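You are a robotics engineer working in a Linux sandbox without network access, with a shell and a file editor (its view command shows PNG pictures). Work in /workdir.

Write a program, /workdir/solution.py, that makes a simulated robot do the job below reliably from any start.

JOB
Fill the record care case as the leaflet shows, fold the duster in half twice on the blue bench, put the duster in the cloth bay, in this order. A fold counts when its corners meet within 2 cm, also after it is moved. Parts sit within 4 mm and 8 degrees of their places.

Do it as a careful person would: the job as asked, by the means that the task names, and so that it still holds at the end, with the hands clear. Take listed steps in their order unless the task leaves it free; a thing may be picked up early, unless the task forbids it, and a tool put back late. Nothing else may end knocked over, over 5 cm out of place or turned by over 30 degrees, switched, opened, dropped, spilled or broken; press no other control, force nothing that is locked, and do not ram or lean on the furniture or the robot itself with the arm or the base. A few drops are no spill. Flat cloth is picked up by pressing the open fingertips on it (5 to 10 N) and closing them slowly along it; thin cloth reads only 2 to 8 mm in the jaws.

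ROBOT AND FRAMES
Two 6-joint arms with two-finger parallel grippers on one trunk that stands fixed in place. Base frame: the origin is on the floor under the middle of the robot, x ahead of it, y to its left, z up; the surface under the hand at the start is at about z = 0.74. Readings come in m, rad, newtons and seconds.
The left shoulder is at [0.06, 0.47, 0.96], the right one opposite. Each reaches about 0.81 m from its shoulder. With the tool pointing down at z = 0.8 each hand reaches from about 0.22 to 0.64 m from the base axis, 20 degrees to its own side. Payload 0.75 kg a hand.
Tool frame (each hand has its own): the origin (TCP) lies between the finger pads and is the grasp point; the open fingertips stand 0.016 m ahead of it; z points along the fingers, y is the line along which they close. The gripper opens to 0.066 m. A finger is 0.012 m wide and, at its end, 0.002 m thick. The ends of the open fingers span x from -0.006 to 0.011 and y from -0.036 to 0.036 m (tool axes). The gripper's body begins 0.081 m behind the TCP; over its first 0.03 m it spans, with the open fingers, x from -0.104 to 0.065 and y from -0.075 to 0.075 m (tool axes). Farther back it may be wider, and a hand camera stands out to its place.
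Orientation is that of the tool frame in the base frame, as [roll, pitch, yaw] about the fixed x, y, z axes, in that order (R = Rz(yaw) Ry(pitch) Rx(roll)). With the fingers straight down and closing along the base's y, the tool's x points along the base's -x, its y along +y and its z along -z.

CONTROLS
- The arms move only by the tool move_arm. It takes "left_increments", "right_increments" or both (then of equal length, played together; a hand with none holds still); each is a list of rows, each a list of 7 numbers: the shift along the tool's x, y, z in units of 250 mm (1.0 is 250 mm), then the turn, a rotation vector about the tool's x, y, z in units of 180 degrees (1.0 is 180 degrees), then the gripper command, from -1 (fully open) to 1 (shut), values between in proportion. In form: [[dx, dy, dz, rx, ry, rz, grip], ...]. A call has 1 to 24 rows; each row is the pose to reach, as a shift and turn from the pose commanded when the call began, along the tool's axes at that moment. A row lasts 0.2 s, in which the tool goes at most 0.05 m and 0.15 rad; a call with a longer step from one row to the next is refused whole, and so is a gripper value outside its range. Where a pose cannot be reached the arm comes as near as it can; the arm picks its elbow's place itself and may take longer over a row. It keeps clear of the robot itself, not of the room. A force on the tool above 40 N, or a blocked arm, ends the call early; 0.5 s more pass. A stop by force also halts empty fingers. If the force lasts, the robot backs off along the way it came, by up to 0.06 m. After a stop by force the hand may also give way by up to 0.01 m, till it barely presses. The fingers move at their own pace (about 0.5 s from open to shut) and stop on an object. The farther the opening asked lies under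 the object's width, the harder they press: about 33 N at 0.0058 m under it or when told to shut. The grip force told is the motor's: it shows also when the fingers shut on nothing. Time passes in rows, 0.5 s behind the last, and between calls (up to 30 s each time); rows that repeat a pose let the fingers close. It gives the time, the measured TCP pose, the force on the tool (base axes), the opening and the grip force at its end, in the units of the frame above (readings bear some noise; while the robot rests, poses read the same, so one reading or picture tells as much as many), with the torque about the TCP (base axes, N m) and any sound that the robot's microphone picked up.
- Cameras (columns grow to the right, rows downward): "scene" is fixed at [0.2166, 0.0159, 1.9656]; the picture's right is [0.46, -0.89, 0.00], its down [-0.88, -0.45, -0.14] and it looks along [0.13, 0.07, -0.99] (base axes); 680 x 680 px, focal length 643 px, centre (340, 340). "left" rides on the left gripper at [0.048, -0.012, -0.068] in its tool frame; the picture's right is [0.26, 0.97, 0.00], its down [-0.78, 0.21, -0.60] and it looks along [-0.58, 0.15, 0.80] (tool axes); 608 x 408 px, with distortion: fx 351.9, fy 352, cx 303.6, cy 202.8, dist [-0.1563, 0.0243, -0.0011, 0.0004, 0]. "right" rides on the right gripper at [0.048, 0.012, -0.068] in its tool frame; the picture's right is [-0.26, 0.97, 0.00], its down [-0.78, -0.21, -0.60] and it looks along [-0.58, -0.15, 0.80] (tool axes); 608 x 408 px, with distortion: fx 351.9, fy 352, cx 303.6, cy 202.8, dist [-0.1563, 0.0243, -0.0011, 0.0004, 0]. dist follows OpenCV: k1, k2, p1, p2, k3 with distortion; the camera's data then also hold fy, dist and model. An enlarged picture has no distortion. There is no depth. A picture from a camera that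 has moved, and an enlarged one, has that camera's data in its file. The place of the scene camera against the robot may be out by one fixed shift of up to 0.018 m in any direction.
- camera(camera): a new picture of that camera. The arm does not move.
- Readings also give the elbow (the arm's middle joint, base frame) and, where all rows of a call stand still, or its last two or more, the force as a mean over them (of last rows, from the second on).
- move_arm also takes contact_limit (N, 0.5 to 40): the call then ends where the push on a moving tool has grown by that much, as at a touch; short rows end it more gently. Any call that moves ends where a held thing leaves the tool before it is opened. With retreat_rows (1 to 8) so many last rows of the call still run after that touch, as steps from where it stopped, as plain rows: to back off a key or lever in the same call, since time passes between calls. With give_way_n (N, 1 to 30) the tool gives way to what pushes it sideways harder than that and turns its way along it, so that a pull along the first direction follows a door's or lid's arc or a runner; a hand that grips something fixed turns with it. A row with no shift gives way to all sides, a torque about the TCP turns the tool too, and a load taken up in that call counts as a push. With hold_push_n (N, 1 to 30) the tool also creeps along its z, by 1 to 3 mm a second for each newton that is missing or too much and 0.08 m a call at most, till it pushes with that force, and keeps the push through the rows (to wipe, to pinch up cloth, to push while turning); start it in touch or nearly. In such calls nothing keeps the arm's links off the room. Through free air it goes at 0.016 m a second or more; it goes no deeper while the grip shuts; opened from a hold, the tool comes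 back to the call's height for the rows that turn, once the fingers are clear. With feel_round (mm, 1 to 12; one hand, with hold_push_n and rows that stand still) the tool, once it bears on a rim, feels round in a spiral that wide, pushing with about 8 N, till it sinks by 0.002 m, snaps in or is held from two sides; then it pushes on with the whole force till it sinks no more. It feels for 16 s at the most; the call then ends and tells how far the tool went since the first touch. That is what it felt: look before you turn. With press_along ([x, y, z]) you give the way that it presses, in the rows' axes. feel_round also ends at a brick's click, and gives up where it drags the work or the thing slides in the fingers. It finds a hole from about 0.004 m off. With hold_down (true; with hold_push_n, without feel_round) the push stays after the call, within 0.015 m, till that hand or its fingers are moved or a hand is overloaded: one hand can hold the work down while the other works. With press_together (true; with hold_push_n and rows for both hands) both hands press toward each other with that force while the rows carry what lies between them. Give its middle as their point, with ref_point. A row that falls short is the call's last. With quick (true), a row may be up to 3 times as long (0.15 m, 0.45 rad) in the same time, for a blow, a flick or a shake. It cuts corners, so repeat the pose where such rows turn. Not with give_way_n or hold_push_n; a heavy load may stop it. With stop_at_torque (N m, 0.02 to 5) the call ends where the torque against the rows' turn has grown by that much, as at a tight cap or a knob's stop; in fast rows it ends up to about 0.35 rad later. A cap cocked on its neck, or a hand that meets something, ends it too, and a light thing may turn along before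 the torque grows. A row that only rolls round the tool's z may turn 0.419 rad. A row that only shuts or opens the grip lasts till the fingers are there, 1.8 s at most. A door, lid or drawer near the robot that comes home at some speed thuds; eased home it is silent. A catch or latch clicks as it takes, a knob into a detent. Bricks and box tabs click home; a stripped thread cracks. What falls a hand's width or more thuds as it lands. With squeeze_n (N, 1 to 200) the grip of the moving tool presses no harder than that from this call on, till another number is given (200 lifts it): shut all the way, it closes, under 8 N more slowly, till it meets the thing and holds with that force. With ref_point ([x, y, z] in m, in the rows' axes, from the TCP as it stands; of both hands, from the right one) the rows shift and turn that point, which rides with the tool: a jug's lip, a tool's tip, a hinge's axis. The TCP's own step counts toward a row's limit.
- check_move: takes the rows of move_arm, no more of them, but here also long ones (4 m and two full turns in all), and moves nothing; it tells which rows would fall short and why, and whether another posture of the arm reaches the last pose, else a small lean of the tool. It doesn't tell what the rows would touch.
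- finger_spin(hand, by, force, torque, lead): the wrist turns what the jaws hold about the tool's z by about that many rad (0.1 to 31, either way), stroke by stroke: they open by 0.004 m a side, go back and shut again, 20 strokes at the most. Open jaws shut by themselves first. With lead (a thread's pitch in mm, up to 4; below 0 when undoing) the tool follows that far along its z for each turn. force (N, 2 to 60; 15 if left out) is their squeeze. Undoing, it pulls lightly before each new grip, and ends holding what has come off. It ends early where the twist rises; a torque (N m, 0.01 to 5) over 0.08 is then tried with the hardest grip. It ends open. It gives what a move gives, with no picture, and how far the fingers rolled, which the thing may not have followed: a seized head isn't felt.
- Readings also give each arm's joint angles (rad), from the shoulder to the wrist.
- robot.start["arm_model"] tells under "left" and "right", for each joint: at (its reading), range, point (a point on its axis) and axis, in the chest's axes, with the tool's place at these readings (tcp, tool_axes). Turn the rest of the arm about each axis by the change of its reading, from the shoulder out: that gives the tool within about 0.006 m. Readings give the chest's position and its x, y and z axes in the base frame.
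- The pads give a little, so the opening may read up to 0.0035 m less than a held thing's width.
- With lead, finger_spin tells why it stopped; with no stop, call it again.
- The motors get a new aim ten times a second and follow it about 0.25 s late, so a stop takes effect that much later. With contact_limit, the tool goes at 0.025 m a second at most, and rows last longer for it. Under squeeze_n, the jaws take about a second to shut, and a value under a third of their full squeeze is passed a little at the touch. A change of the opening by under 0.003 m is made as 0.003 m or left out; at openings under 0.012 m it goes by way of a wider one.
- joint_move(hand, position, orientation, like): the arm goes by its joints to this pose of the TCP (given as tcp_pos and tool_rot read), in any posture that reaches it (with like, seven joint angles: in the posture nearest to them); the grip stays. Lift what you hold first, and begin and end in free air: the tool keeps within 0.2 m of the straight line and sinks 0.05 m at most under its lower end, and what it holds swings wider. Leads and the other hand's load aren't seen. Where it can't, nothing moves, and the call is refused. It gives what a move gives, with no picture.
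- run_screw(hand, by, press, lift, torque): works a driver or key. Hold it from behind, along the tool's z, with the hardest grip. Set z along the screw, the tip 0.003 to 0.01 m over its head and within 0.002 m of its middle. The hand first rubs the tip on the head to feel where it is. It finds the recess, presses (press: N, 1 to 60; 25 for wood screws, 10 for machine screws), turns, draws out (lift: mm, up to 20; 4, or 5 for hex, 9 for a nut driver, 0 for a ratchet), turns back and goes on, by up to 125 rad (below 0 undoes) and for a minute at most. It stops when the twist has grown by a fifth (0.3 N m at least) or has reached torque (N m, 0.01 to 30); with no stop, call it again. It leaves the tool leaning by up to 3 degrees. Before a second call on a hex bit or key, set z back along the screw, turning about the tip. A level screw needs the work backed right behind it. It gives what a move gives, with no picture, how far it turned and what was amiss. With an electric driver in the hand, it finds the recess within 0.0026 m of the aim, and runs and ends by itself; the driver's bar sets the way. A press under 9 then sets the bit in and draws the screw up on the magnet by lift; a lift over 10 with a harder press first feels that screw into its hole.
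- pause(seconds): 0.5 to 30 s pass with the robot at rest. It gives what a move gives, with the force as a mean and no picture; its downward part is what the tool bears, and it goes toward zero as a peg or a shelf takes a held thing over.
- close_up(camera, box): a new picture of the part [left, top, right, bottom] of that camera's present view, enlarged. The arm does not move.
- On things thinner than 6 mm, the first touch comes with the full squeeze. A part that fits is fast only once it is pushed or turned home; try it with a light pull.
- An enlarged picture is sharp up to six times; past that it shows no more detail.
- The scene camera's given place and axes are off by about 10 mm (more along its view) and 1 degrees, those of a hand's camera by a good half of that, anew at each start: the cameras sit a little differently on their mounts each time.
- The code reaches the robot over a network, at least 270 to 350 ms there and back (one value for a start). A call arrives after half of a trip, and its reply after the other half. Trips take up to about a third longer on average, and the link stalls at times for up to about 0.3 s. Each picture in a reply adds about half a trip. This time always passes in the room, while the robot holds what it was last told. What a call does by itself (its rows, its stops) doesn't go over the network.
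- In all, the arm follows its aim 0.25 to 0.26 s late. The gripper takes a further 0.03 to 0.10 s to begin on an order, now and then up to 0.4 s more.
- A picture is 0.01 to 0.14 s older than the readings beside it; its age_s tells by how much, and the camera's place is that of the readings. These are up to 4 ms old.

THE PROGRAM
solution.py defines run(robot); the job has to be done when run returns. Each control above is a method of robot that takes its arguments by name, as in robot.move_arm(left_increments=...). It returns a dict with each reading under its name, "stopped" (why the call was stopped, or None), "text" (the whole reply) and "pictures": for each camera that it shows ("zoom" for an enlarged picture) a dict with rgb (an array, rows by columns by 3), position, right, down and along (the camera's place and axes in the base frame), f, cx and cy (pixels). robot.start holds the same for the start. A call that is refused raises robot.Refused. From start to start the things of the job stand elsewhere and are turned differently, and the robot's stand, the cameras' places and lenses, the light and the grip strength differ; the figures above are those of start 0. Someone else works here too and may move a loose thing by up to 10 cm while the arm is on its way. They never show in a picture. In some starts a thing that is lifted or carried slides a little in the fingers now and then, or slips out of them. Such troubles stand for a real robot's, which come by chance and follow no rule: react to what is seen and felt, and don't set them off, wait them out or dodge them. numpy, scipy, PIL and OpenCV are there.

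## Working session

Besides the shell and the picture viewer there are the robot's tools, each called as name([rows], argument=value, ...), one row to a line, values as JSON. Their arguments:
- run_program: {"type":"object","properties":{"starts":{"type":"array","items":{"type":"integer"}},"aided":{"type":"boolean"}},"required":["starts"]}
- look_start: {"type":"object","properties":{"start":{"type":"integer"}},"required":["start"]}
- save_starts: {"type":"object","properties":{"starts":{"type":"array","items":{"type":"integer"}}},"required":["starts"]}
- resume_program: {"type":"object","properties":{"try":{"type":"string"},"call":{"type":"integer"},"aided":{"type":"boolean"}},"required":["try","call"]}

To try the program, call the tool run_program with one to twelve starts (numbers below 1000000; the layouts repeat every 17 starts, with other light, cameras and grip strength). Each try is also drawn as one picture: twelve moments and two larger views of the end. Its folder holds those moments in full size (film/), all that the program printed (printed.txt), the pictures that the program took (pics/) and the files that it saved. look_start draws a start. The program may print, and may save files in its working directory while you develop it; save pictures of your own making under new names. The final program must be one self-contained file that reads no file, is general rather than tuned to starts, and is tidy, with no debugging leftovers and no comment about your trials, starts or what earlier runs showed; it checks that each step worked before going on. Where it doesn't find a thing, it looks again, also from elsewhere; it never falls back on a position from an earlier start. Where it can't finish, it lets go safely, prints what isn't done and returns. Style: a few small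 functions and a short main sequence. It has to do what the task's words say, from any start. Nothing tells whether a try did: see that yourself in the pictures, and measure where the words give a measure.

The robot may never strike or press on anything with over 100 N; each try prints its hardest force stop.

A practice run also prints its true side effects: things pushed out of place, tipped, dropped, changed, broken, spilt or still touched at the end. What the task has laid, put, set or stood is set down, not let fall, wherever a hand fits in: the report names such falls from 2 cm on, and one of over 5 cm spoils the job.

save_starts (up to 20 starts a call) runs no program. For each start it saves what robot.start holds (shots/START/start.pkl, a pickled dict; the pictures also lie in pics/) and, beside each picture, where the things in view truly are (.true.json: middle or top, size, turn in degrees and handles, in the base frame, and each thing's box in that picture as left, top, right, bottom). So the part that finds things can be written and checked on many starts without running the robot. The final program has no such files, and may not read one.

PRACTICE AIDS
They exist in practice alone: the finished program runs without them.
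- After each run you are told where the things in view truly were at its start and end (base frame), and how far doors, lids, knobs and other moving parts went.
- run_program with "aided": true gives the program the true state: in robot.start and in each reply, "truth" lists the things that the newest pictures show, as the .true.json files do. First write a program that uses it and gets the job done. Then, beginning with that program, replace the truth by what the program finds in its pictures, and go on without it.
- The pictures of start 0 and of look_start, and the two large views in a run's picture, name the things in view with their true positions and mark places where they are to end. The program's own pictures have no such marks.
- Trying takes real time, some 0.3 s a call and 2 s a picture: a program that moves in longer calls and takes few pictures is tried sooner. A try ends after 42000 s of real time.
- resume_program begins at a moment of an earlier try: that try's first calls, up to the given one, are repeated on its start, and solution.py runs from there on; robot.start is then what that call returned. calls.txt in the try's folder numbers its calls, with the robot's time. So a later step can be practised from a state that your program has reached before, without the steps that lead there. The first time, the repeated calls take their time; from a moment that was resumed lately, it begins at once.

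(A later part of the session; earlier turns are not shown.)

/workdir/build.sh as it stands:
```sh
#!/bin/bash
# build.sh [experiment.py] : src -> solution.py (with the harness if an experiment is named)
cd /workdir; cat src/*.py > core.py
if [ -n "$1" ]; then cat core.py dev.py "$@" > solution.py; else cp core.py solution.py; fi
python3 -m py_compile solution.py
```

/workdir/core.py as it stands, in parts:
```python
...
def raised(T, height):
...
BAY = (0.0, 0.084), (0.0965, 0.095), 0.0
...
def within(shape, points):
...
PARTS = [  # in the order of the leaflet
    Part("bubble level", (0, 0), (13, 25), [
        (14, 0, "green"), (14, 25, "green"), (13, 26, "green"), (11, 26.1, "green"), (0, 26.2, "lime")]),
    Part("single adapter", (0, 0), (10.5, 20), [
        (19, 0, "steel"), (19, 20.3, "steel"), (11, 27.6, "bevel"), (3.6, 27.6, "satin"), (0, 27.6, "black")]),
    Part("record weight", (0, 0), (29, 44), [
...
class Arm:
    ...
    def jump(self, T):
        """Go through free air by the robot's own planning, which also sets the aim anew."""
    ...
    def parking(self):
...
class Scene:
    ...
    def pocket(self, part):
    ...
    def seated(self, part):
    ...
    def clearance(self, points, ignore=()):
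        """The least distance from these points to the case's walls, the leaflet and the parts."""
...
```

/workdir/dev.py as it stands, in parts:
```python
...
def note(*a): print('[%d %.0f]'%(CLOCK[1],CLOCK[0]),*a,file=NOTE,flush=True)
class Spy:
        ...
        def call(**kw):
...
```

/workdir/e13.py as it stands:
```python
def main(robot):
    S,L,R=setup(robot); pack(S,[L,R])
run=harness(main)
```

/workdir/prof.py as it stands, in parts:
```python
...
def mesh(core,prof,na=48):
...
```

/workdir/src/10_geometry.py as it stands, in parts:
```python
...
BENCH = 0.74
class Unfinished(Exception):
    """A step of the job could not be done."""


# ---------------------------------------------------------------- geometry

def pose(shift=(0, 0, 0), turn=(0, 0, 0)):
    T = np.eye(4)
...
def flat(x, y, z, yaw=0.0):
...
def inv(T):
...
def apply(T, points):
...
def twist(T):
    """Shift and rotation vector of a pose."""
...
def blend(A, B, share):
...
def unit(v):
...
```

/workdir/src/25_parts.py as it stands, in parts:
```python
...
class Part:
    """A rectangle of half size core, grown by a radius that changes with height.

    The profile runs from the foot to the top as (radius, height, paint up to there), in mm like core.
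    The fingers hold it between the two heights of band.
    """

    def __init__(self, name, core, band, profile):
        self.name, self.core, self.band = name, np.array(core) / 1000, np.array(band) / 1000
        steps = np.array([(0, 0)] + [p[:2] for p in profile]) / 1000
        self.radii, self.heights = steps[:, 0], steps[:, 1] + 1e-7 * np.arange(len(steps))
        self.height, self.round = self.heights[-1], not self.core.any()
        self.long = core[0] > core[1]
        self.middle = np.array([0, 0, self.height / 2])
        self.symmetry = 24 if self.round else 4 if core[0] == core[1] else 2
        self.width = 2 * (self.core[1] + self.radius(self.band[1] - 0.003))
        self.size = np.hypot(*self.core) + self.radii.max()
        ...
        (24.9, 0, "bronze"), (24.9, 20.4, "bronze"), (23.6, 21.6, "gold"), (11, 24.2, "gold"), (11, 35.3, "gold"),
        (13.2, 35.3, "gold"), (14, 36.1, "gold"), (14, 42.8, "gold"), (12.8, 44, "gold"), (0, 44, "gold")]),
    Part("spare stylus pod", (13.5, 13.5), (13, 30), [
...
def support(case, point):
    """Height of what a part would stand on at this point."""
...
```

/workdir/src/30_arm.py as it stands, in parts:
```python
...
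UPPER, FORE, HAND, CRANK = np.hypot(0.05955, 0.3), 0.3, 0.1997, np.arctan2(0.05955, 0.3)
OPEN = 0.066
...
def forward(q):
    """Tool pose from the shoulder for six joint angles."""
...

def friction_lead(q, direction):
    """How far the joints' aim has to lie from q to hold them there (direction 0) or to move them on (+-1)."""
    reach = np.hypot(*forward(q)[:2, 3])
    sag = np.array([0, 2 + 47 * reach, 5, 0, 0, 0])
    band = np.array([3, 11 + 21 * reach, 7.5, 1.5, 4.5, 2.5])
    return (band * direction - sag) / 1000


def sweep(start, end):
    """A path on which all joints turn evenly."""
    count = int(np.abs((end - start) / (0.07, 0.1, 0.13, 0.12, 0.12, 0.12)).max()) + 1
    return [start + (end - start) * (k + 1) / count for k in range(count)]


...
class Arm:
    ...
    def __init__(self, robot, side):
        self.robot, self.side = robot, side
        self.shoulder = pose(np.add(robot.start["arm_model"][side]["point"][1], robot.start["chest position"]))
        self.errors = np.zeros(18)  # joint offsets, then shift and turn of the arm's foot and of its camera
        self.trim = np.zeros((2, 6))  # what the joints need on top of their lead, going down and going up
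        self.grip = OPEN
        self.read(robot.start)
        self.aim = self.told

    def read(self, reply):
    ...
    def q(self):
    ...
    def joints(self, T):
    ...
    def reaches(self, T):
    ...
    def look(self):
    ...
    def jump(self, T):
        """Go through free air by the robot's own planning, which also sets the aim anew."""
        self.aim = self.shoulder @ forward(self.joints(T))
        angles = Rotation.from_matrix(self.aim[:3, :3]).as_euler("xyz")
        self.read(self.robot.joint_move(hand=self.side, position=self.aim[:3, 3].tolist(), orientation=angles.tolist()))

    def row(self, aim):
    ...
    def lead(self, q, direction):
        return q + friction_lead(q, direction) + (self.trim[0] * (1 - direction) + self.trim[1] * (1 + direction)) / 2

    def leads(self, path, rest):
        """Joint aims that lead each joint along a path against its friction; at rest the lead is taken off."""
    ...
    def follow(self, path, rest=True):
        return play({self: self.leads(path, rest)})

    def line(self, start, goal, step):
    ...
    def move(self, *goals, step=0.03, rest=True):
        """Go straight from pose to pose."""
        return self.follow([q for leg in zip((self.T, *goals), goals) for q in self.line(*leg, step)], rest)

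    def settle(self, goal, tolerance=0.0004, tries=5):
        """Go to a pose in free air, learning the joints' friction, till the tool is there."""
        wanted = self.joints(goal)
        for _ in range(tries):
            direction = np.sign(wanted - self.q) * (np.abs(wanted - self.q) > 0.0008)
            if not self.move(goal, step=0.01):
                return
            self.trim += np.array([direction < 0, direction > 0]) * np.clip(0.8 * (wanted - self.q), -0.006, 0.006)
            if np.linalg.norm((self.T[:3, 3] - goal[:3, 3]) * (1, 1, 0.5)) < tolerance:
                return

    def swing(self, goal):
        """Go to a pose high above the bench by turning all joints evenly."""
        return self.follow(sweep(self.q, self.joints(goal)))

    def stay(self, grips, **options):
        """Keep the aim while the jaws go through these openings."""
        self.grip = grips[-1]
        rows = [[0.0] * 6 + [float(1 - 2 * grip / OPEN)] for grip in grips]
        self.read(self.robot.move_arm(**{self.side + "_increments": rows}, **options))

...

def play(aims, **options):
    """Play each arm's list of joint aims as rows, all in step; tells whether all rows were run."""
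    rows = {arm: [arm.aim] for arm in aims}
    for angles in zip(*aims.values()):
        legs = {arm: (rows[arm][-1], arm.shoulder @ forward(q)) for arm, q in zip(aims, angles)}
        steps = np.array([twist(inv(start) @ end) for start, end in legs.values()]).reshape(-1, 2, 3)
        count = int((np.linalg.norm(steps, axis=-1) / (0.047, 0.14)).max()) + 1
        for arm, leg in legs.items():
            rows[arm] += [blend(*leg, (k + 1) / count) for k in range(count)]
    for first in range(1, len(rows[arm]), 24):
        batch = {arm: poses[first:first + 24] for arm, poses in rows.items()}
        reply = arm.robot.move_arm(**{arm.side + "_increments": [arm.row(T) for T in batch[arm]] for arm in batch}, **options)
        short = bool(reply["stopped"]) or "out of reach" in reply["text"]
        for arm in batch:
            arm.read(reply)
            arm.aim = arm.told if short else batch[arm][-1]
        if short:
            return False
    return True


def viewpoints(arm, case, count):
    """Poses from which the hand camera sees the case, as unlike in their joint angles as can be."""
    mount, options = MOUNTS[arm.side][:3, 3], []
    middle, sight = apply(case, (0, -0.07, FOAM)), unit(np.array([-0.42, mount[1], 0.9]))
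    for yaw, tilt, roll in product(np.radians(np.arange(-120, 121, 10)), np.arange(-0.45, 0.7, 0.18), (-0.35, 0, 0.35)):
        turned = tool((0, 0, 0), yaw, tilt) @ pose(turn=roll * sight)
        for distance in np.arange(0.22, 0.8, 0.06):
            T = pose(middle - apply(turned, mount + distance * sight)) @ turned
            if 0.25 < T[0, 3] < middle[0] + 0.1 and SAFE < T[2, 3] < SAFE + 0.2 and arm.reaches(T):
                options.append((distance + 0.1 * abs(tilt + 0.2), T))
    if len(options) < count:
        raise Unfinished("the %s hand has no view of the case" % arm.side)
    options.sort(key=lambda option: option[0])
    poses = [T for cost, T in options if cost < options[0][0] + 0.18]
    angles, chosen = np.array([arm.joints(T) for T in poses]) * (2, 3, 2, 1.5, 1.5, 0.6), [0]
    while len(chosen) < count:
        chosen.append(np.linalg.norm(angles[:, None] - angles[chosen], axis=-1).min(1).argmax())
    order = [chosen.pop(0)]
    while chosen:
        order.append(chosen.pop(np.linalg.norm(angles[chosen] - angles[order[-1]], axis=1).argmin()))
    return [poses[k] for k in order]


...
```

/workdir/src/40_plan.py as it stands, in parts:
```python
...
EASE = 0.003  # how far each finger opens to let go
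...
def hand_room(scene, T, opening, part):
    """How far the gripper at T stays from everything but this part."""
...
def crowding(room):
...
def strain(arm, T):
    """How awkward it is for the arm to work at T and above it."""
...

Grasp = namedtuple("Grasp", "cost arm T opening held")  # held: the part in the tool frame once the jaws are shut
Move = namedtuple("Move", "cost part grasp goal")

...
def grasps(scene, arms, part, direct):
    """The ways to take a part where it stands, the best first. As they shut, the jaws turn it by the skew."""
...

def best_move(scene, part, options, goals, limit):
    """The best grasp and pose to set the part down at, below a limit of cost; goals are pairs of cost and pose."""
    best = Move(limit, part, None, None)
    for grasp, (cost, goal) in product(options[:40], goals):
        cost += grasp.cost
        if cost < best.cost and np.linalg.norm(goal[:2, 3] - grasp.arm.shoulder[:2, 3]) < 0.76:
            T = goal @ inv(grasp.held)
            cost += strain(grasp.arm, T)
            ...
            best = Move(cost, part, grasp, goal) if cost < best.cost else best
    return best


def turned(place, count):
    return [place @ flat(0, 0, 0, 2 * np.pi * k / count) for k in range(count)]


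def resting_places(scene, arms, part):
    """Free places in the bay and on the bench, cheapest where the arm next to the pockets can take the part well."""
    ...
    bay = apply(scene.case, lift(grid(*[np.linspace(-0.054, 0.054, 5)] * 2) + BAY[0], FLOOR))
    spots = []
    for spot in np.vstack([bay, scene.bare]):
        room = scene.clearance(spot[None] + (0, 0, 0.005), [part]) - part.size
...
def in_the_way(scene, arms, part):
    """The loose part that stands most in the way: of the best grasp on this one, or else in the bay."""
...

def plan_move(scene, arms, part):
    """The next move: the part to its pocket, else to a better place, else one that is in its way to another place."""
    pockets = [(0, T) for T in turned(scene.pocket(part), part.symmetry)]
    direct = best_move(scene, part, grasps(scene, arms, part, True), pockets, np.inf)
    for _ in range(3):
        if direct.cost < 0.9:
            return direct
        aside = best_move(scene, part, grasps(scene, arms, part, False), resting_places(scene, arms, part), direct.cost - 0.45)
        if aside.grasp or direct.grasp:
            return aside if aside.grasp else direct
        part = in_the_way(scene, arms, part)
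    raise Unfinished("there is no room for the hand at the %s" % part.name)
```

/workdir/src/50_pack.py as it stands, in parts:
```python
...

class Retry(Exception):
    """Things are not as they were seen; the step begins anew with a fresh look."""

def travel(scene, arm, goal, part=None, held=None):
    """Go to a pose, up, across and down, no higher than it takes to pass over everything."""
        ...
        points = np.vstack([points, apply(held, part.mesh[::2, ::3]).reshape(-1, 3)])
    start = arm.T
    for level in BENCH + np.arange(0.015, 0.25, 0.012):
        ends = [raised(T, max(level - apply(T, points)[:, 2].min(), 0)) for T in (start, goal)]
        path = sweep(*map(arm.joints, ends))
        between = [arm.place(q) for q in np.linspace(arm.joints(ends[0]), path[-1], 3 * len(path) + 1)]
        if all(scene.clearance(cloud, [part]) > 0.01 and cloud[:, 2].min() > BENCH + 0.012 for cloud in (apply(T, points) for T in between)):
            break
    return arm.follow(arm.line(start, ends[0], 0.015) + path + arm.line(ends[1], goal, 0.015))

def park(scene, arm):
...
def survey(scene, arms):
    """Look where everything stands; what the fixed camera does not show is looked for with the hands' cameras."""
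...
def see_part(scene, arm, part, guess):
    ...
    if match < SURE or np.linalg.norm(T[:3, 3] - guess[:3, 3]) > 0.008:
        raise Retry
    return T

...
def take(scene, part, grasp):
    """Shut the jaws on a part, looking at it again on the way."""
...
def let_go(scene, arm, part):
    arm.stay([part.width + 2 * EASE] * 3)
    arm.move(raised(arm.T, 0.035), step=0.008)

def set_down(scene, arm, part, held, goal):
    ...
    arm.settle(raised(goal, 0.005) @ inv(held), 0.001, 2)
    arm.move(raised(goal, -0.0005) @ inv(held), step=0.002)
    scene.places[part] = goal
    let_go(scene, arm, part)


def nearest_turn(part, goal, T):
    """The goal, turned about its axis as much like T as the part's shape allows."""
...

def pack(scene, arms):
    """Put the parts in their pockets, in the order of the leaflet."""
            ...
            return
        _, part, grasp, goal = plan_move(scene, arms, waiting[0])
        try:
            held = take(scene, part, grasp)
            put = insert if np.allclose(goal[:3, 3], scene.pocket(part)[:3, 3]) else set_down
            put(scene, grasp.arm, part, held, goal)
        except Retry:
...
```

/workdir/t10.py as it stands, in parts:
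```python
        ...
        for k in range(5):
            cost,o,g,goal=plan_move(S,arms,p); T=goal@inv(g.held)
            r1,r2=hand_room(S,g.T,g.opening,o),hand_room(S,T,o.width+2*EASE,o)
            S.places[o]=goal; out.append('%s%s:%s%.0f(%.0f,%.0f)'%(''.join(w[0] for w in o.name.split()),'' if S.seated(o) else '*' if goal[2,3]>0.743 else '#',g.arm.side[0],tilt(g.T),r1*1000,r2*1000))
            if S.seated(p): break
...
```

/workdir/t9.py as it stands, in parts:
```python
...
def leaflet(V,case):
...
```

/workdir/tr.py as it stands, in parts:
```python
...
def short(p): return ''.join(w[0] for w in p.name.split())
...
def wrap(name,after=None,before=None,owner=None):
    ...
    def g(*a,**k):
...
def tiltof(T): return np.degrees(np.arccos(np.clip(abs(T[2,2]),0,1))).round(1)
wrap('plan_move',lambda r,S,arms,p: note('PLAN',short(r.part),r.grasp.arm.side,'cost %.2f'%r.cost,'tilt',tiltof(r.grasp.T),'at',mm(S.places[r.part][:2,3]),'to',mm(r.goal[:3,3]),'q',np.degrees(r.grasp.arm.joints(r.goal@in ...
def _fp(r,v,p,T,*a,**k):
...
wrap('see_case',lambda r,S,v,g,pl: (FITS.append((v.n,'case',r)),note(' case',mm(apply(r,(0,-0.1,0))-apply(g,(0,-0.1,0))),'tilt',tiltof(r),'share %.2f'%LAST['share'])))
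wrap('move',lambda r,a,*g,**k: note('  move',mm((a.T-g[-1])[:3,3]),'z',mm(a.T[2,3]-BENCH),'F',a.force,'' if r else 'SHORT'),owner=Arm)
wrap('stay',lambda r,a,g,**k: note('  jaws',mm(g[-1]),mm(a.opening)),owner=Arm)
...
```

```bash
cd /workdir && python3 - <<'E'
import re
def sub(f,a,b,cnt=1):
    s=open(f).read(); assert a in s,(f,a); open(f,'w').write(s.replace(a,b,cnt))
sub('src/10_geometry.py','''    """A step of the job could not be done."""
''','''    """A step of the job could not be done."""


class Retry(Exception):
    """Things are not as they were seen, or an arm was stopped; the step begins anew with a fresh look."""
''')
f='src/30_arm.py'
s=open(f).read()
a=s.index('def friction_lead'); b=s.index('def sweep')
s=s[:a]+'''def moments(q, load):
    """Torque on the shoulder from the arm and its load, and on the elbow and the wrist from the load alone."""
    elbow = UPPER * np.sin(q[1] + CRANK)
    wrist, reach = elbow + FORE * np.sin(q[1] + q[2]), np.hypot(*forward(q)[:2, 3])
    return np.array([0, 8 * elbow + 7.9 * wrist + (3.4 + load) * reach, load * (reach - elbow), 0, load * (reach - wrist), 0])


def friction_lead(q, direction, load):
    """How far the joints' aim has to lie from q to hold them there (direction 0) or to move them on (+-1)."""
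    torque = moments(q, load)
    sag = (0, 0, 5, 0, 0, 0) + torque * (0, 3.7, 3, 0, 10, 0)
    band = (3, 12.5, 7.5, 1.5, 4.5, 2.5) + torque * (0, 1.2, 0.5, 0, 2, 0)
    return (band * direction - sag) / 1000


'''+s[b:]
s=s.replace('''def sweep(start, end):
    """A path on which all joints turn evenly."""
    count = int(np.abs((end - start) / (0.07, 0.1, 0.13, 0.12, 0.12, 0.12)).max()) + 1''','''def sweep(start, end, pace=1.0):
    """A path on which all joints turn evenly."""
    count = int(np.abs((end - start) / (0.07, 0.1, 0.13, 0.12, 0.12, 0.12)).max() / pace) + 1''')
s=s.replace("        self.grip = OPEN\n","        self.grip, self.load = OPEN, 0.0\n")
s=s.replace("friction_lead(q, direction) + (self","friction_lead(q, direction, self.load) + (self")
s=s.replace('''        self.read(self.robot.joint_move(hand=self.side, position=self.aim[:3, 3].tolist(), orientation=angles.tolist()))
''','''        check([self], self.robot.joint_move(hand=self.side, position=self.aim[:3, 3].tolist(), orientation=angles.tolist()))
''')
s=s.replace("        return play({self: self.leads(path, rest)})","        play({self: self.leads(path, rest)})")
s=s.replace("        return self.follow([q for leg","        self.follow([q for leg")
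s=s.replace("        return self.follow(sweep(","        self.follow(sweep(")
s=s.replace('''            if not self.move(goal, step=0.01):
                return
''','''            self.move(goal, step=0.01)
''')
s=s.replace('''        self.read(self.robot.move_arm(**{self.side + "_increments": rows}, **options))''','''        check([self], self.robot.move_arm(**{self.side + "_increments": rows}, **options))''')
a=s.index('def play'); b=s.index('def viewpoints')
s=s[:a]+'''def check(arms, reply):
    """Take the readings of a call. One that ended early leaves the arms resting where they got to."""
    for arm in arms:
        arm.read(reply)
    if reply["stopped"] or "out of reach" in reply["text"]:
        for arm in arms:
            arm.aim = arm.shoulder @ forward(arm.lead(arm.q, 0))
        raise Retry(reply["stopped"] or "out of reach")


def play(aims):
    """Play each arm's list of joint aims as rows, all in step."""
    rows = {arm: [arm.aim] for arm in aims}
    for angles in zip(*aims.values()):
        legs = {arm: (rows[arm][-1], arm.shoulder @ forward(q)) for arm, q in zip(aims, angles)}
        steps = np.array([twist(inv(start) @ end) for start, end in legs.values()]).reshape(-1, 2, 3)
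        count = int((np.linalg.norm(steps, axis=-1) / (0.047, 0.14)).max()) + 1
        for arm, leg in legs.items():
            rows[arm] += [blend(*leg, (k + 1) / count) for k in range(count)]
    for first in range(1, len(rows[arm]), 24):
        batch = {arm: poses[first:first + 24] for arm, poses in rows.items()}
        check(batch, arm.robot.move_arm(**{arm.side + "_increments": [arm.row(T) for T in batch[arm]] for arm in batch}))
        for arm in batch:
            arm.aim = batch[arm][-1]


'''+s[b:]
open(f,'w').write(s)

f='src/25_parts.py'
sub(f,'''    The fingers hold it between the two heights of band.
    """

    def __init__(self, name, core, band, profile):
        self.name, self.core, self.band = name, np.array(core) / 1000, np.array(band) / 1000''','''    The fingers hold it between the two heights of band; load is its weight in newtons.
    """

    def __init__(self, name, core, band, profile, load=0.3):
        self.name, self.core, self.band, self.load = name, np.array(core) / 1000, np.array(band) / 1000, load''')
sub(f,'''(12.8, 44, "gold"), (0, 44, "gold")]),''','''(12.8, 44, "gold"), (0, 44, "gold")], load=4.6),''')

f='src/40_plan.py'
s=open(f).read()
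s=s.replace('''Grasp = namedtuple''','''def effort(arm, T, part):
    """How hard it is for the shoulder to lift the part at T."""
    torque = moments(arm.joints(T) + arm.errors[:6], part.load)[1]
    return np.inf if torque > 11.2 else max(torque - 10.2, 0)


Grasp = namedtuple''')
s=s.replace('''Move = namedtuple("Move", "cost part grasp goal")''','''Move = namedtuple("Move", "cost part grasp goal put")  # put: the step that takes it to its goal''')
a=s.index('def best_move'); b=s.index('def turned')
s=s[:a]+'''def best_move(scene, part, options, goals, limit, put):
    """The best grasp and pose to set the part down at, below a limit of cost; goals are pairs of cost and pose."""
    best = Move(limit, part, None, None, put)
    options = [grasp._replace(cost=grasp.cost + effort(grasp.arm, grasp.T, part)) for grasp in options[:40]]
    for grasp, (cost, goal) in product(options, goals):
        cost += grasp.cost
        if cost < best.cost and np.linalg.norm(goal[:2, 3] - grasp.arm.shoulder[:2, 3]) < 0.76:
            T = goal @ inv(grasp.held)
            cost += strain(grasp.arm, T) + effort(grasp.arm, T, part)
            cost += crowding(hand_room(scene, T, part.width + 2 * EASE, part)) if cost < best.cost else 0
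            best = Move(cost, part, grasp, goal, put) if cost < best.cost else best
    return best


def best_drag(scene, part, options):
    """The best way to slide a part that is too heavy to lift where it stands toward the arm."""
    place, best = scene.places[part], Move(-0.008, part, None, None, drag)
    body = apply(place, part.mesh[:, ::3].reshape(-1, 3))
    for grasp, angle in product(options[:24], np.arange(-1.2, 1.21, 0.15)):
        inward = np.r_[grasp.arm.shoulder[:2, 3] - place[:2, 3], 0]
        awkward = 0.005 * grasp.cost + 0.02 * max(1 - grasp.arm.joints(grasp.T)[2], 0)
        for length in np.arange(0.01, 0.2, 0.01):
            shift = pose(apply(flat(0, 0, 0, angle), length * unit(inward)))
            room = min(hand_room(scene, shift @ grasp.T, part.width + 2 * EASE, part), scene.clearance(apply(shift, body), [part]) - 0.004)
            if room < 0.006 or not grasp.arm.reaches(shift @ grasp.T):
                break
            awkward = max(awkward, 0.012 - room)
            cost = awkward + 0.05 * length + max(np.linalg.norm(inward - shift[:3, 3]), 0.56) - np.linalg.norm(inward)
            best = Move(cost, part, grasp, shift @ place, drag) if cost < best.cost else best
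    return best


'''+s[b:]
a=s.index('def plan_move')
s=s[:a]+'''def plan_move(scene, arms, part):
    """The next move: the part to its pocket, else to a better place, else one that is in its way to another place."""
    pockets = [(0, T) for T in turned(scene.pocket(part), part.symmetry)]
    direct = best_move(scene, part, grasps(scene, arms, part, True), pockets, np.inf, insert)
    for _ in range(3):
        if direct.cost < 0.9:
            return direct
        options = grasps(scene, arms, part, False)
        moves = [best_drag(scene, part, options)] if part.load > 2 and support(scene.case, scene.places[part][:3, 3]) == BENCH else []
        moves += [best_move(scene, part, options, resting_places(scene, arms, part), direct.cost - 0.45, set_down), direct]
        for move in moves:
            if move.grasp:
                return move
        part = in_the_way(scene, arms, part)
    raise Unfinished("there is no room for the hand at the %s" % part.name)
'''
open(f,'w').write(s)

f='src/50_pack.py'
s=open(f).read()
a=s.index('class Retry'); b=s.index('def travel')
s=s[:a]+s[b:]
s=s.replace("    start = arm.T\n    for level","    start, pace = arm.T, 1 / (1 + 0.5 * arm.load)\n    for level")
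s=s.replace("path = sweep(*map(arm.joints, ends))","path = sweep(*map(arm.joints, ends), pace)")
s=s.replace("path[-1], 3 * len(path) + 1)]","path[-1], int(3 * len(path) * pace) + 2)]")
s=s.replace("    return arm.follow(arm.line(start, ends[0], 0.015) + path + arm.line(ends[1], goal, 0.015))","    arm.follow(arm.line(start, ends[0], 0.015 * pace) + path + arm.line(ends[1], goal, 0.015 * pace))")
s=s.replace('''        raise Retry
    return inv(arm.T) @ T @ grasp.held''','''        raise Retry("the jaws missed the %s" % part.name)
    arm.load = part.load
    return inv(arm.T) @ T @ grasp.held''')
s=s.replace('''    arm.stay([part.width + 2 * EASE] * 3)
''','''    arm.load = 0.0
    arm.follow([arm.q])
    arm.stay([part.width + 2 * EASE] * 3)
''')
s=s.replace('''def nearest_turn''','''def drag(scene, arm, part, held, goal):
    """Slide the held part over the bench."""
    arm.load = part.load / 2
    arm.move(pose(np.r_[(goal - arm.T @ held)[:2, 3], 0]) @ arm.T, step=0.004)
    scene.places[part] = goal
    let_go(scene, arm, part)


def nearest_turn''')
s=s.replace('''        _, part, grasp, goal = plan_move(scene, arms, waiting[0])
        try:
            held = take(scene, part, grasp)
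            put = insert if np.allclose(goal[:3, 3], scene.pocket(part)[:3, 3]) else set_down
            put(scene, grasp.arm, part, held, goal)''','''        _, part, grasp, goal, put = plan_move(scene, arms, waiting[0])
        try:
            put(scene, grasp.arm, part, take(scene, part, grasp), goal)''')
open(f,'w').write(s)
sub('t10.py',"cost,o,g,goal=plan_move(S,arms,p)","cost,o,g,goal,put=plan_move(S,arms,p)")
sub('t10.py',"'' if S.seated(o) else","'' if S.seated(o) else '~%.2f'%np.linalg.norm(goal[:2,3]-g.arm.shoulder[:2,3]) if put is drag else")
sub('tr.py',"note('PLAN',short(r.part),","note('PLAN',short(r.part),r.put.__name__,")
sub('tr.py',",'F',a.force,'' if r else 'SHORT')",",'F',a.force)")
E
./build.sh && (timeout 550 python3 t10.py "range(0,17,2)" > o1.txt & timeout 550 python3 t10.py "range(1,17,2)" > o2.txt; wait; cat o1.txt o2.txt | sort -n)
```

```text
0 6s bl:r28(8,11) sa:r0(5,23) rw~0.56:r14(17,11) rw:r7(11,13) ssp:r3(51,5) rb*:l34(11,20) rb:r0(42,3) sfb:r10(31,18) sb:r0(21,8) wb#:r38(56,52) wb:r0(52,18)
1 8s bl:r28(6,11) sa:r3(16,22) rw~0.55:r31(7,9) rw:r7(9,13) ssp:r0(14,5) rb*:l31(14,26) rb:r0(43,3) sfb:r0(19,15) sb:r0(26,8) wb:r28(16,13)
2 13s bl:r17(10,11) sa:r0(12,23) wb*:r21(25,43) rw~0.69:r48(13,8) rw~0.56:r38(12,11) rw:r7(17,13) ssp:r0(29,5) wb*:r0(34,37) wb*:r0(34,37) wb*:r0(34,37) wb*:r0(34,37) wb*:r0(34,37) sfb:r28(49,11) sb:r0(42,8) wb:r0(34,18)
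3 6s bl:r0(14,8) sa:r0(11,23) rw~0.56:r24(15,18) rw:r7(23,13) ssp:r21(13,4) rb*:l38(30,14) rb:r0(42,3) sfb:r17(13,14) sb:r0(24,8) wb:r17(14,10)
4 7s bl:r0(18,8) sa:r0(12,23) rw~0.55:r45(18,10) rw:r7(12,13) ssp:r10(23,5) rb*:l34(5,17) rb:r0(42,3) wb#:r28(29,83) sfb#:r41(17,14) sfb:r0(32,15) sb:r0(42,8) wb:r0(117,18)
5 7s bl:r7(20,9) sa:r3(14,22) rw~0.56:r24(18,12) rw:r7(16,13) ssp:r7(35,5) rb*:l28(32,28) rb:r0(42,3) sfb:r21(9,11) sb:r0(25,8) wb:r24(41,14)
6 8s bl:r3(18,8) sa:r7(15,14) rw~0.63:r41(15,12) rw~0.57:r21(15,10) rw:r7(9,13) ssp:r0(10,5) rb:r24(4,3) sfb:r28(7,11) sb:r0(25,8) wb#:r31(37,35) wb:r0(49,18)
7 13s bl:r0(16,8) sa:r0(6,12) rw~0.58:r17(23,8) rb#:r0(5,47) rw~0.56:r7(13,29) rw:r7(14,13) ssp#:r34(5,25) ssp:r0(22,5) rb:r0(52,3) sfb:r3(22,16) sb:r3(10,8) wb:r21(30,18)
8 6s bl:r0(14,8) sa:r0(12,23) rw~0.56:r17(15,16) rw:r7(15,13) ssp:r0(10,5) rb*:l34(11,20) rb:r0(42,3) sfb:r0(18,15) sb:r0(14,8) wb:r21(26,14)
9 7s bl:r0(20,8) sa:r3(15,22) rw~0.59:r48(15,10) rw~0.56:r10(16,12) rw:r7(14,13) ssp:r7(60,5) rb*:l24(27,31) rb:r0(42,3) sfb#:r41(19,37) sfb:r0(48,15) sb:r0(14,8) wb:r21(68,14)
10 6s bl:r0(20,8) sa:r28(4,31) rw~0.56:r17(18,11) rw:r7(13,13) ssp:r0(12,5) rb*:l24(15,25) rb:r0(42,3) sfb:r3(14,16) sb:r3(9,8) wb:r28(7,13)
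11 6s bl:r0(16,8) sa:r0(11,23) rw~0.56:r21(19,20) rw:r7(18,13) ssp:r0(18,5) rb*:l34(18,20) rb:r0(42,3) sfb:r10(12,18) sb:r0(35,8) wb:r21(43,14)
12 5s bl:r0(11,8) sa:r0(10,23) rw~0.56:r45(20,10) rw:r7(12,13) ssp:r10(12,5) rb*:l31(44,26) rb:r0(43,3) sfb:r7(11,17) sb:r28(12,7) wb:r21(21,14)
13 7s bl:r0(15,8) sa:r0(20,23) rw~0.56:r24(18,13) rw:r7(14,13) ssp:r17(12,5) rb*:l34(11,20) rb:r0(42,3) sfb:r10(32,18) sb:r0(23,8) wb#:r31(54,45) wb:r0(50,18)
14 6s bl:r0(22,8) sa:r7(22,14) rw~0.56:r17(13,15) rw:r7(17,13) ssp:r0(17,5) rb*:l34(11,17) rb:r0(42,3) sfb:r0(49,15) sb:r0(17,8) wb#:r34(41,72) wb:r0(71,18)
15 6s bl:r24(8,11) sa:r0(11,23) rw~0.60:r38(5,12) rw~0.56:r10(16,15) rw:r7(17,13) ssp:r0(10,5) rb*:l31(31,25) rb:r0(43,3) sfb:r3(24,16) sb:r0(14,8) wb:r10(12,15)
16 8s bl:r0(11,8) sa:r3(17,22) rw~0.57:r38(20,13) rw:r7(16,13) ssp*:r45(6,15) ssp:r0(24,5) rb*:l28(27,28) rb:r0(42,3) sfb:r7(16,17) sb:r0(22,8) wb*:r31(9,36) wb:r0(35,18)
```

```bash
cd /workdir && python3 - <<'E'
def sub(f,a,b,cnt=1):
    s=open(f).read(); assert a in s,(f,a); open(f,'w').write(s.replace(a,b,cnt))
f='src/40_plan.py'
sub(f,'''    spots = []
    for spot in np.vstack([bay, scene.bare]):''','''    spots, in_bay = [], within(BAY, apply(inv(scene.case), scene.places[part][:3, 3])) > 0
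    for spot in scene.bare if in_bay else np.vstack([bay, scene.bare]):''')
f='src/50_pack.py'
s=open(f).read()
a=s.index('def pack(')
s=s[:a]+'''def withdraw(scene, arm, part, held):
    """After a step has failed: stand a part that is still held where it was, and park the hand."""
    if held is not None and abs(arm.opening - part.width) < 0.005:
        T = scene.places[part] @ inv(held)
        if np.linalg.norm((arm.T - T)[:2, 3]) > 0.008:
            travel(scene, arm, raised(T, 0.01), part, held)
        arm.move(T, step=0.003)
    let_go(scene, arm, part)
    park(scene, arm)
    arm.jump(arm.parking())


def pack(scene, arms):
    """Put the parts in their pockets, in the order of the leaflet."""
    for _ in range(40):
        survey(scene, arms)
        waiting = [part for part in PARTS if not scene.seated(part)]
        if not waiting:
            return
        move, held = plan_move(scene, arms, waiting[0]), None
        try:
            held = take(scene, move.part, move.grasp)
            move.put(scene, move.grasp.arm, move.part, held, move.goal)
            park(scene, move.grasp.arm)
        except Retry:
            withdraw(scene, move.grasp.arm, move.part, held)
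    raise Unfinished("the %s is not in its pocket" % waiting[0].name)
'''
s=s.replace('''    arm.move(pose(np.r_[(goal - arm.T @ held)[:2, 3], 0]) @ arm.T, step=0.004)
    scene.places[part] = goal
''','''    try:
        arm.move(pose(np.r_[(goal - arm.T @ held)[:2, 3], 0]) @ arm.T, step=0.004)
    finally:
        scene.places[part] = arm.T @ held
''')
s=s.replace('''0.008:
        raise Retry
''','''0.008:
        raise Retry("the %s is not where it was" % part.name)
''').replace('''0.5:
        raise Retry
''','''0.5:
        raise Retry("the case is not where it was")
''').replace('''step=0.002)
    raise Retry
''','''step=0.002)
    raise Retry("the %s does not go in" % part.name)
''')
open(f,'w').write(s)
open('tr.py','a').write('''
wrap('withdraw',before=lambda S,a,p,h: note('RETRY',short(p),repr(sys.exc_info()[1])[:110],'open',a.opening,traceback.extract_tb(sys.exc_info()[2])[1].name if sys.exc_info()[2] else ''))
''')
E
cat > sm.sh <<'E'
#!/bin/bash
# sm.sh RUN : short summary of every start of a run
for d in /workdir/runs/$1*; do echo "== $(basename $d)"; grep -E "PLAN|RETRY|REPLY|Error|Unfinished|Retry|END|cpu" $d/notes.txt | grep -v "REPLY.*None \['stops" | sed -E 's/ q \[.*//; s/ at \[.*//; s/ cost / /; s/PLAN //; s/ tilt / t/; s/right/R/; s/left/L/' | cut -c1-150 | tr '\n' ';' ; echo; done
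E
chmod +x sm.sh; ./build.sh tr.py e13.py
```

```text
(no output)
```

run_program(starts=[9,25])

```text
start 9: the program ran to its end; ended at 316 s after 140 calls; force stops 0; side effects: none; picture: runs/030_start9/film.png
truly, at the start (base frame, m): wash bottle middle [0.633, -0.164, 0.788], turned -69.0 degrees; stylus fluid bottle middle [0.695, -0.207, 0.771], turned -76.0 degrees; stylus brush middle [0.576, -0.209, 0.761], turned -60.0 degrees; record weight middle [0.642, -0.058, 0.762], turned -104.0 degrees; single adapter middle [0.543, -0.126, 0.754], turned -114.0 degrees; bubble level middle [0.549, -0.278, 0.753], turned -62.0 degrees; record brush middle [0.564, 0.064, 0.755], turned -78.0 degrees; spare stylus pod middle [0.644, -0.343, 0.756], turned -113.0 degrees; duster middle [0.47, 0.271, 0.742], its own corners [[0.301, 0.39, 0.741], [0.341, 0.115, 0.741], [0.637, 0.146, 0.741], [0.594, 0.438, 0.741]], 98% lying open; blue bench top [0.625, 0.1, 0.74], turned -90.0 degrees; cloth bay top [0.4, -0.071, 0.746], turned -90.0 degrees
truly, at the end (base frame, m): wash bottle middle [0.633, -0.164, 0.788], turned -69.0 degrees; stylus fluid bottle middle [0.695, -0.207, 0.771], turned -76.0 degrees; stylus brush middle [0.576, -0.209, 0.761], turned -60.0 degrees; record weight middle [0.4, -0.204, 0.768], turned -58.0 degrees; single adapter middle [0.401, -0.263, 0.76], turned -39.0 degrees; bubble level middle [0.401, -0.313, 0.759], turned 10.0 degrees; record brush middle [0.564, 0.064, 0.755], turned -78.0 degrees; spare stylus pod middle [0.644, -0.343, 0.756], turned -113.0 degrees; duster middle [0.47, 0.271, 0.742], its own corners [[0.301, 0.39, 0.741], [0.341, 0.115, 0.741], [0.637, 0.146, 0.741], [0.594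, 0.438, 0.741]], 98% lying open; blue bench top [0.625, 0.1, 0.74], turned -90.0 degrees; cloth bay top [0.4, -0.071, 0.746], turned -90.0 degrees
Traceback (most recent call last):
  File "solution.py", line 1185, in run
    try: main(spy)
         ~~~~^^^^^
  File "solution.py", line 1255, in main
    S,L,R=setup(robot); pack(S,[L,R])
                        ~~~~^^^^^^^^^
  File "solution.py", line 1145, in pack
    survey(scene, arms)
    ~~~~~~^^^^^^^^^^^^^
  File "solution.py", line 1232, in g
    r=f(*a,**k)
  File "solution.py", line 1027, in survey
    raise Unfinished("the %s was not found" % missing[0].name)
<run_path>.Unfinished: the record weight was not found

start 25: the program ran to its end; ended at 1057 s after 473 calls; force stops 0; side effects: none; picture: runs/030_start25/film.png
truly, at the start (base frame, m): wash bottle middle [0.616, -0.142, 0.788], turned -70.0 degrees; stylus fluid bottle middle [0.6, -0.244, 0.771], turned -57.0 degrees; stylus brush middle [0.507, -0.371, 0.761], turned -93.0 degrees; record weight middle [0.55, -0.088, 0.762], turned -85.0 degrees; single adapter middle [0.551, -0.167, 0.754], turned -82.0 degrees; bubble level middle [0.548, -0.248, 0.753], turned -85.0 degrees; record brush middle [0.567, 0.009, 0.755], turned -91.0 degrees; spare stylus pod middle [0.62, -0.322, 0.756], turned -108.0 degrees; duster middle [0.47, 0.271, 0.742], its own corners [[0.301, 0.39, 0.741], [0.341, 0.115, 0.741], [0.637, 0.146, 0.741], [0.594, 0.438, 0.741]], 98% lying open; blue bench top [0.625, 0.1, 0.74], turned -90.0 degrees; cloth bay top [0.4, -0.071, 0.746], turned -90.0 degrees; record care case middle [0.4, -0.155, 0.755], turned -90.0 degrees
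truly, at the end (base frame, m): wash bottle middle [0.616, -0.142, 0.788], turned -70.0 degrees; stylus fluid bottle middle [0.6, -0.244, 0.771], turned -57.0 degrees; stylus brush middle [0.507, -0.371, 0.761], turned -93.0 degrees; record weight middle [0.4, -0.204, 0.768], turned -38.0 degrees; single adapter middle [0.4, -0.264, 0.76], turned -5.0 degrees; bubble level middle [0.401, -0.313, 0.759], turned 6.0 degrees; record brush middle [0.567, 0.009, 0.755], turned -91.0 degrees; spare stylus pod middle [0.62, -0.322, 0.756], turned -108.0 degrees; duster middle [0.47, 0.271, 0.742], its own corners [[0.301, 0.39, 0.741], [0.341, 0.115, 0.741], [0.637, 0.146, 0.741], [0.594, 0.438, 0.741]], 98% lying open; blue bench top [0.625, 0.1, 0.74], turned -90.0 degrees; cloth bay top [0.4, -0.071, 0.746], turned -90.0 degrees
Traceback (most recent call last):
  File "solution.py", line 1185, in run
    try: main(spy)
         ~~~~^^^^^
  File "solution.py", line 1255, in main
    S,L,R=setup(robot); pack(S,[L,R])
                        ~~~~^^^^^^^^^
  File "solution.py", line 1156, in pack
    raise Unfinished("the %s is not in its pocket" % waiting[0].name)
<run_path>.Unfinished: the spare stylus pod is not in its pocket
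```

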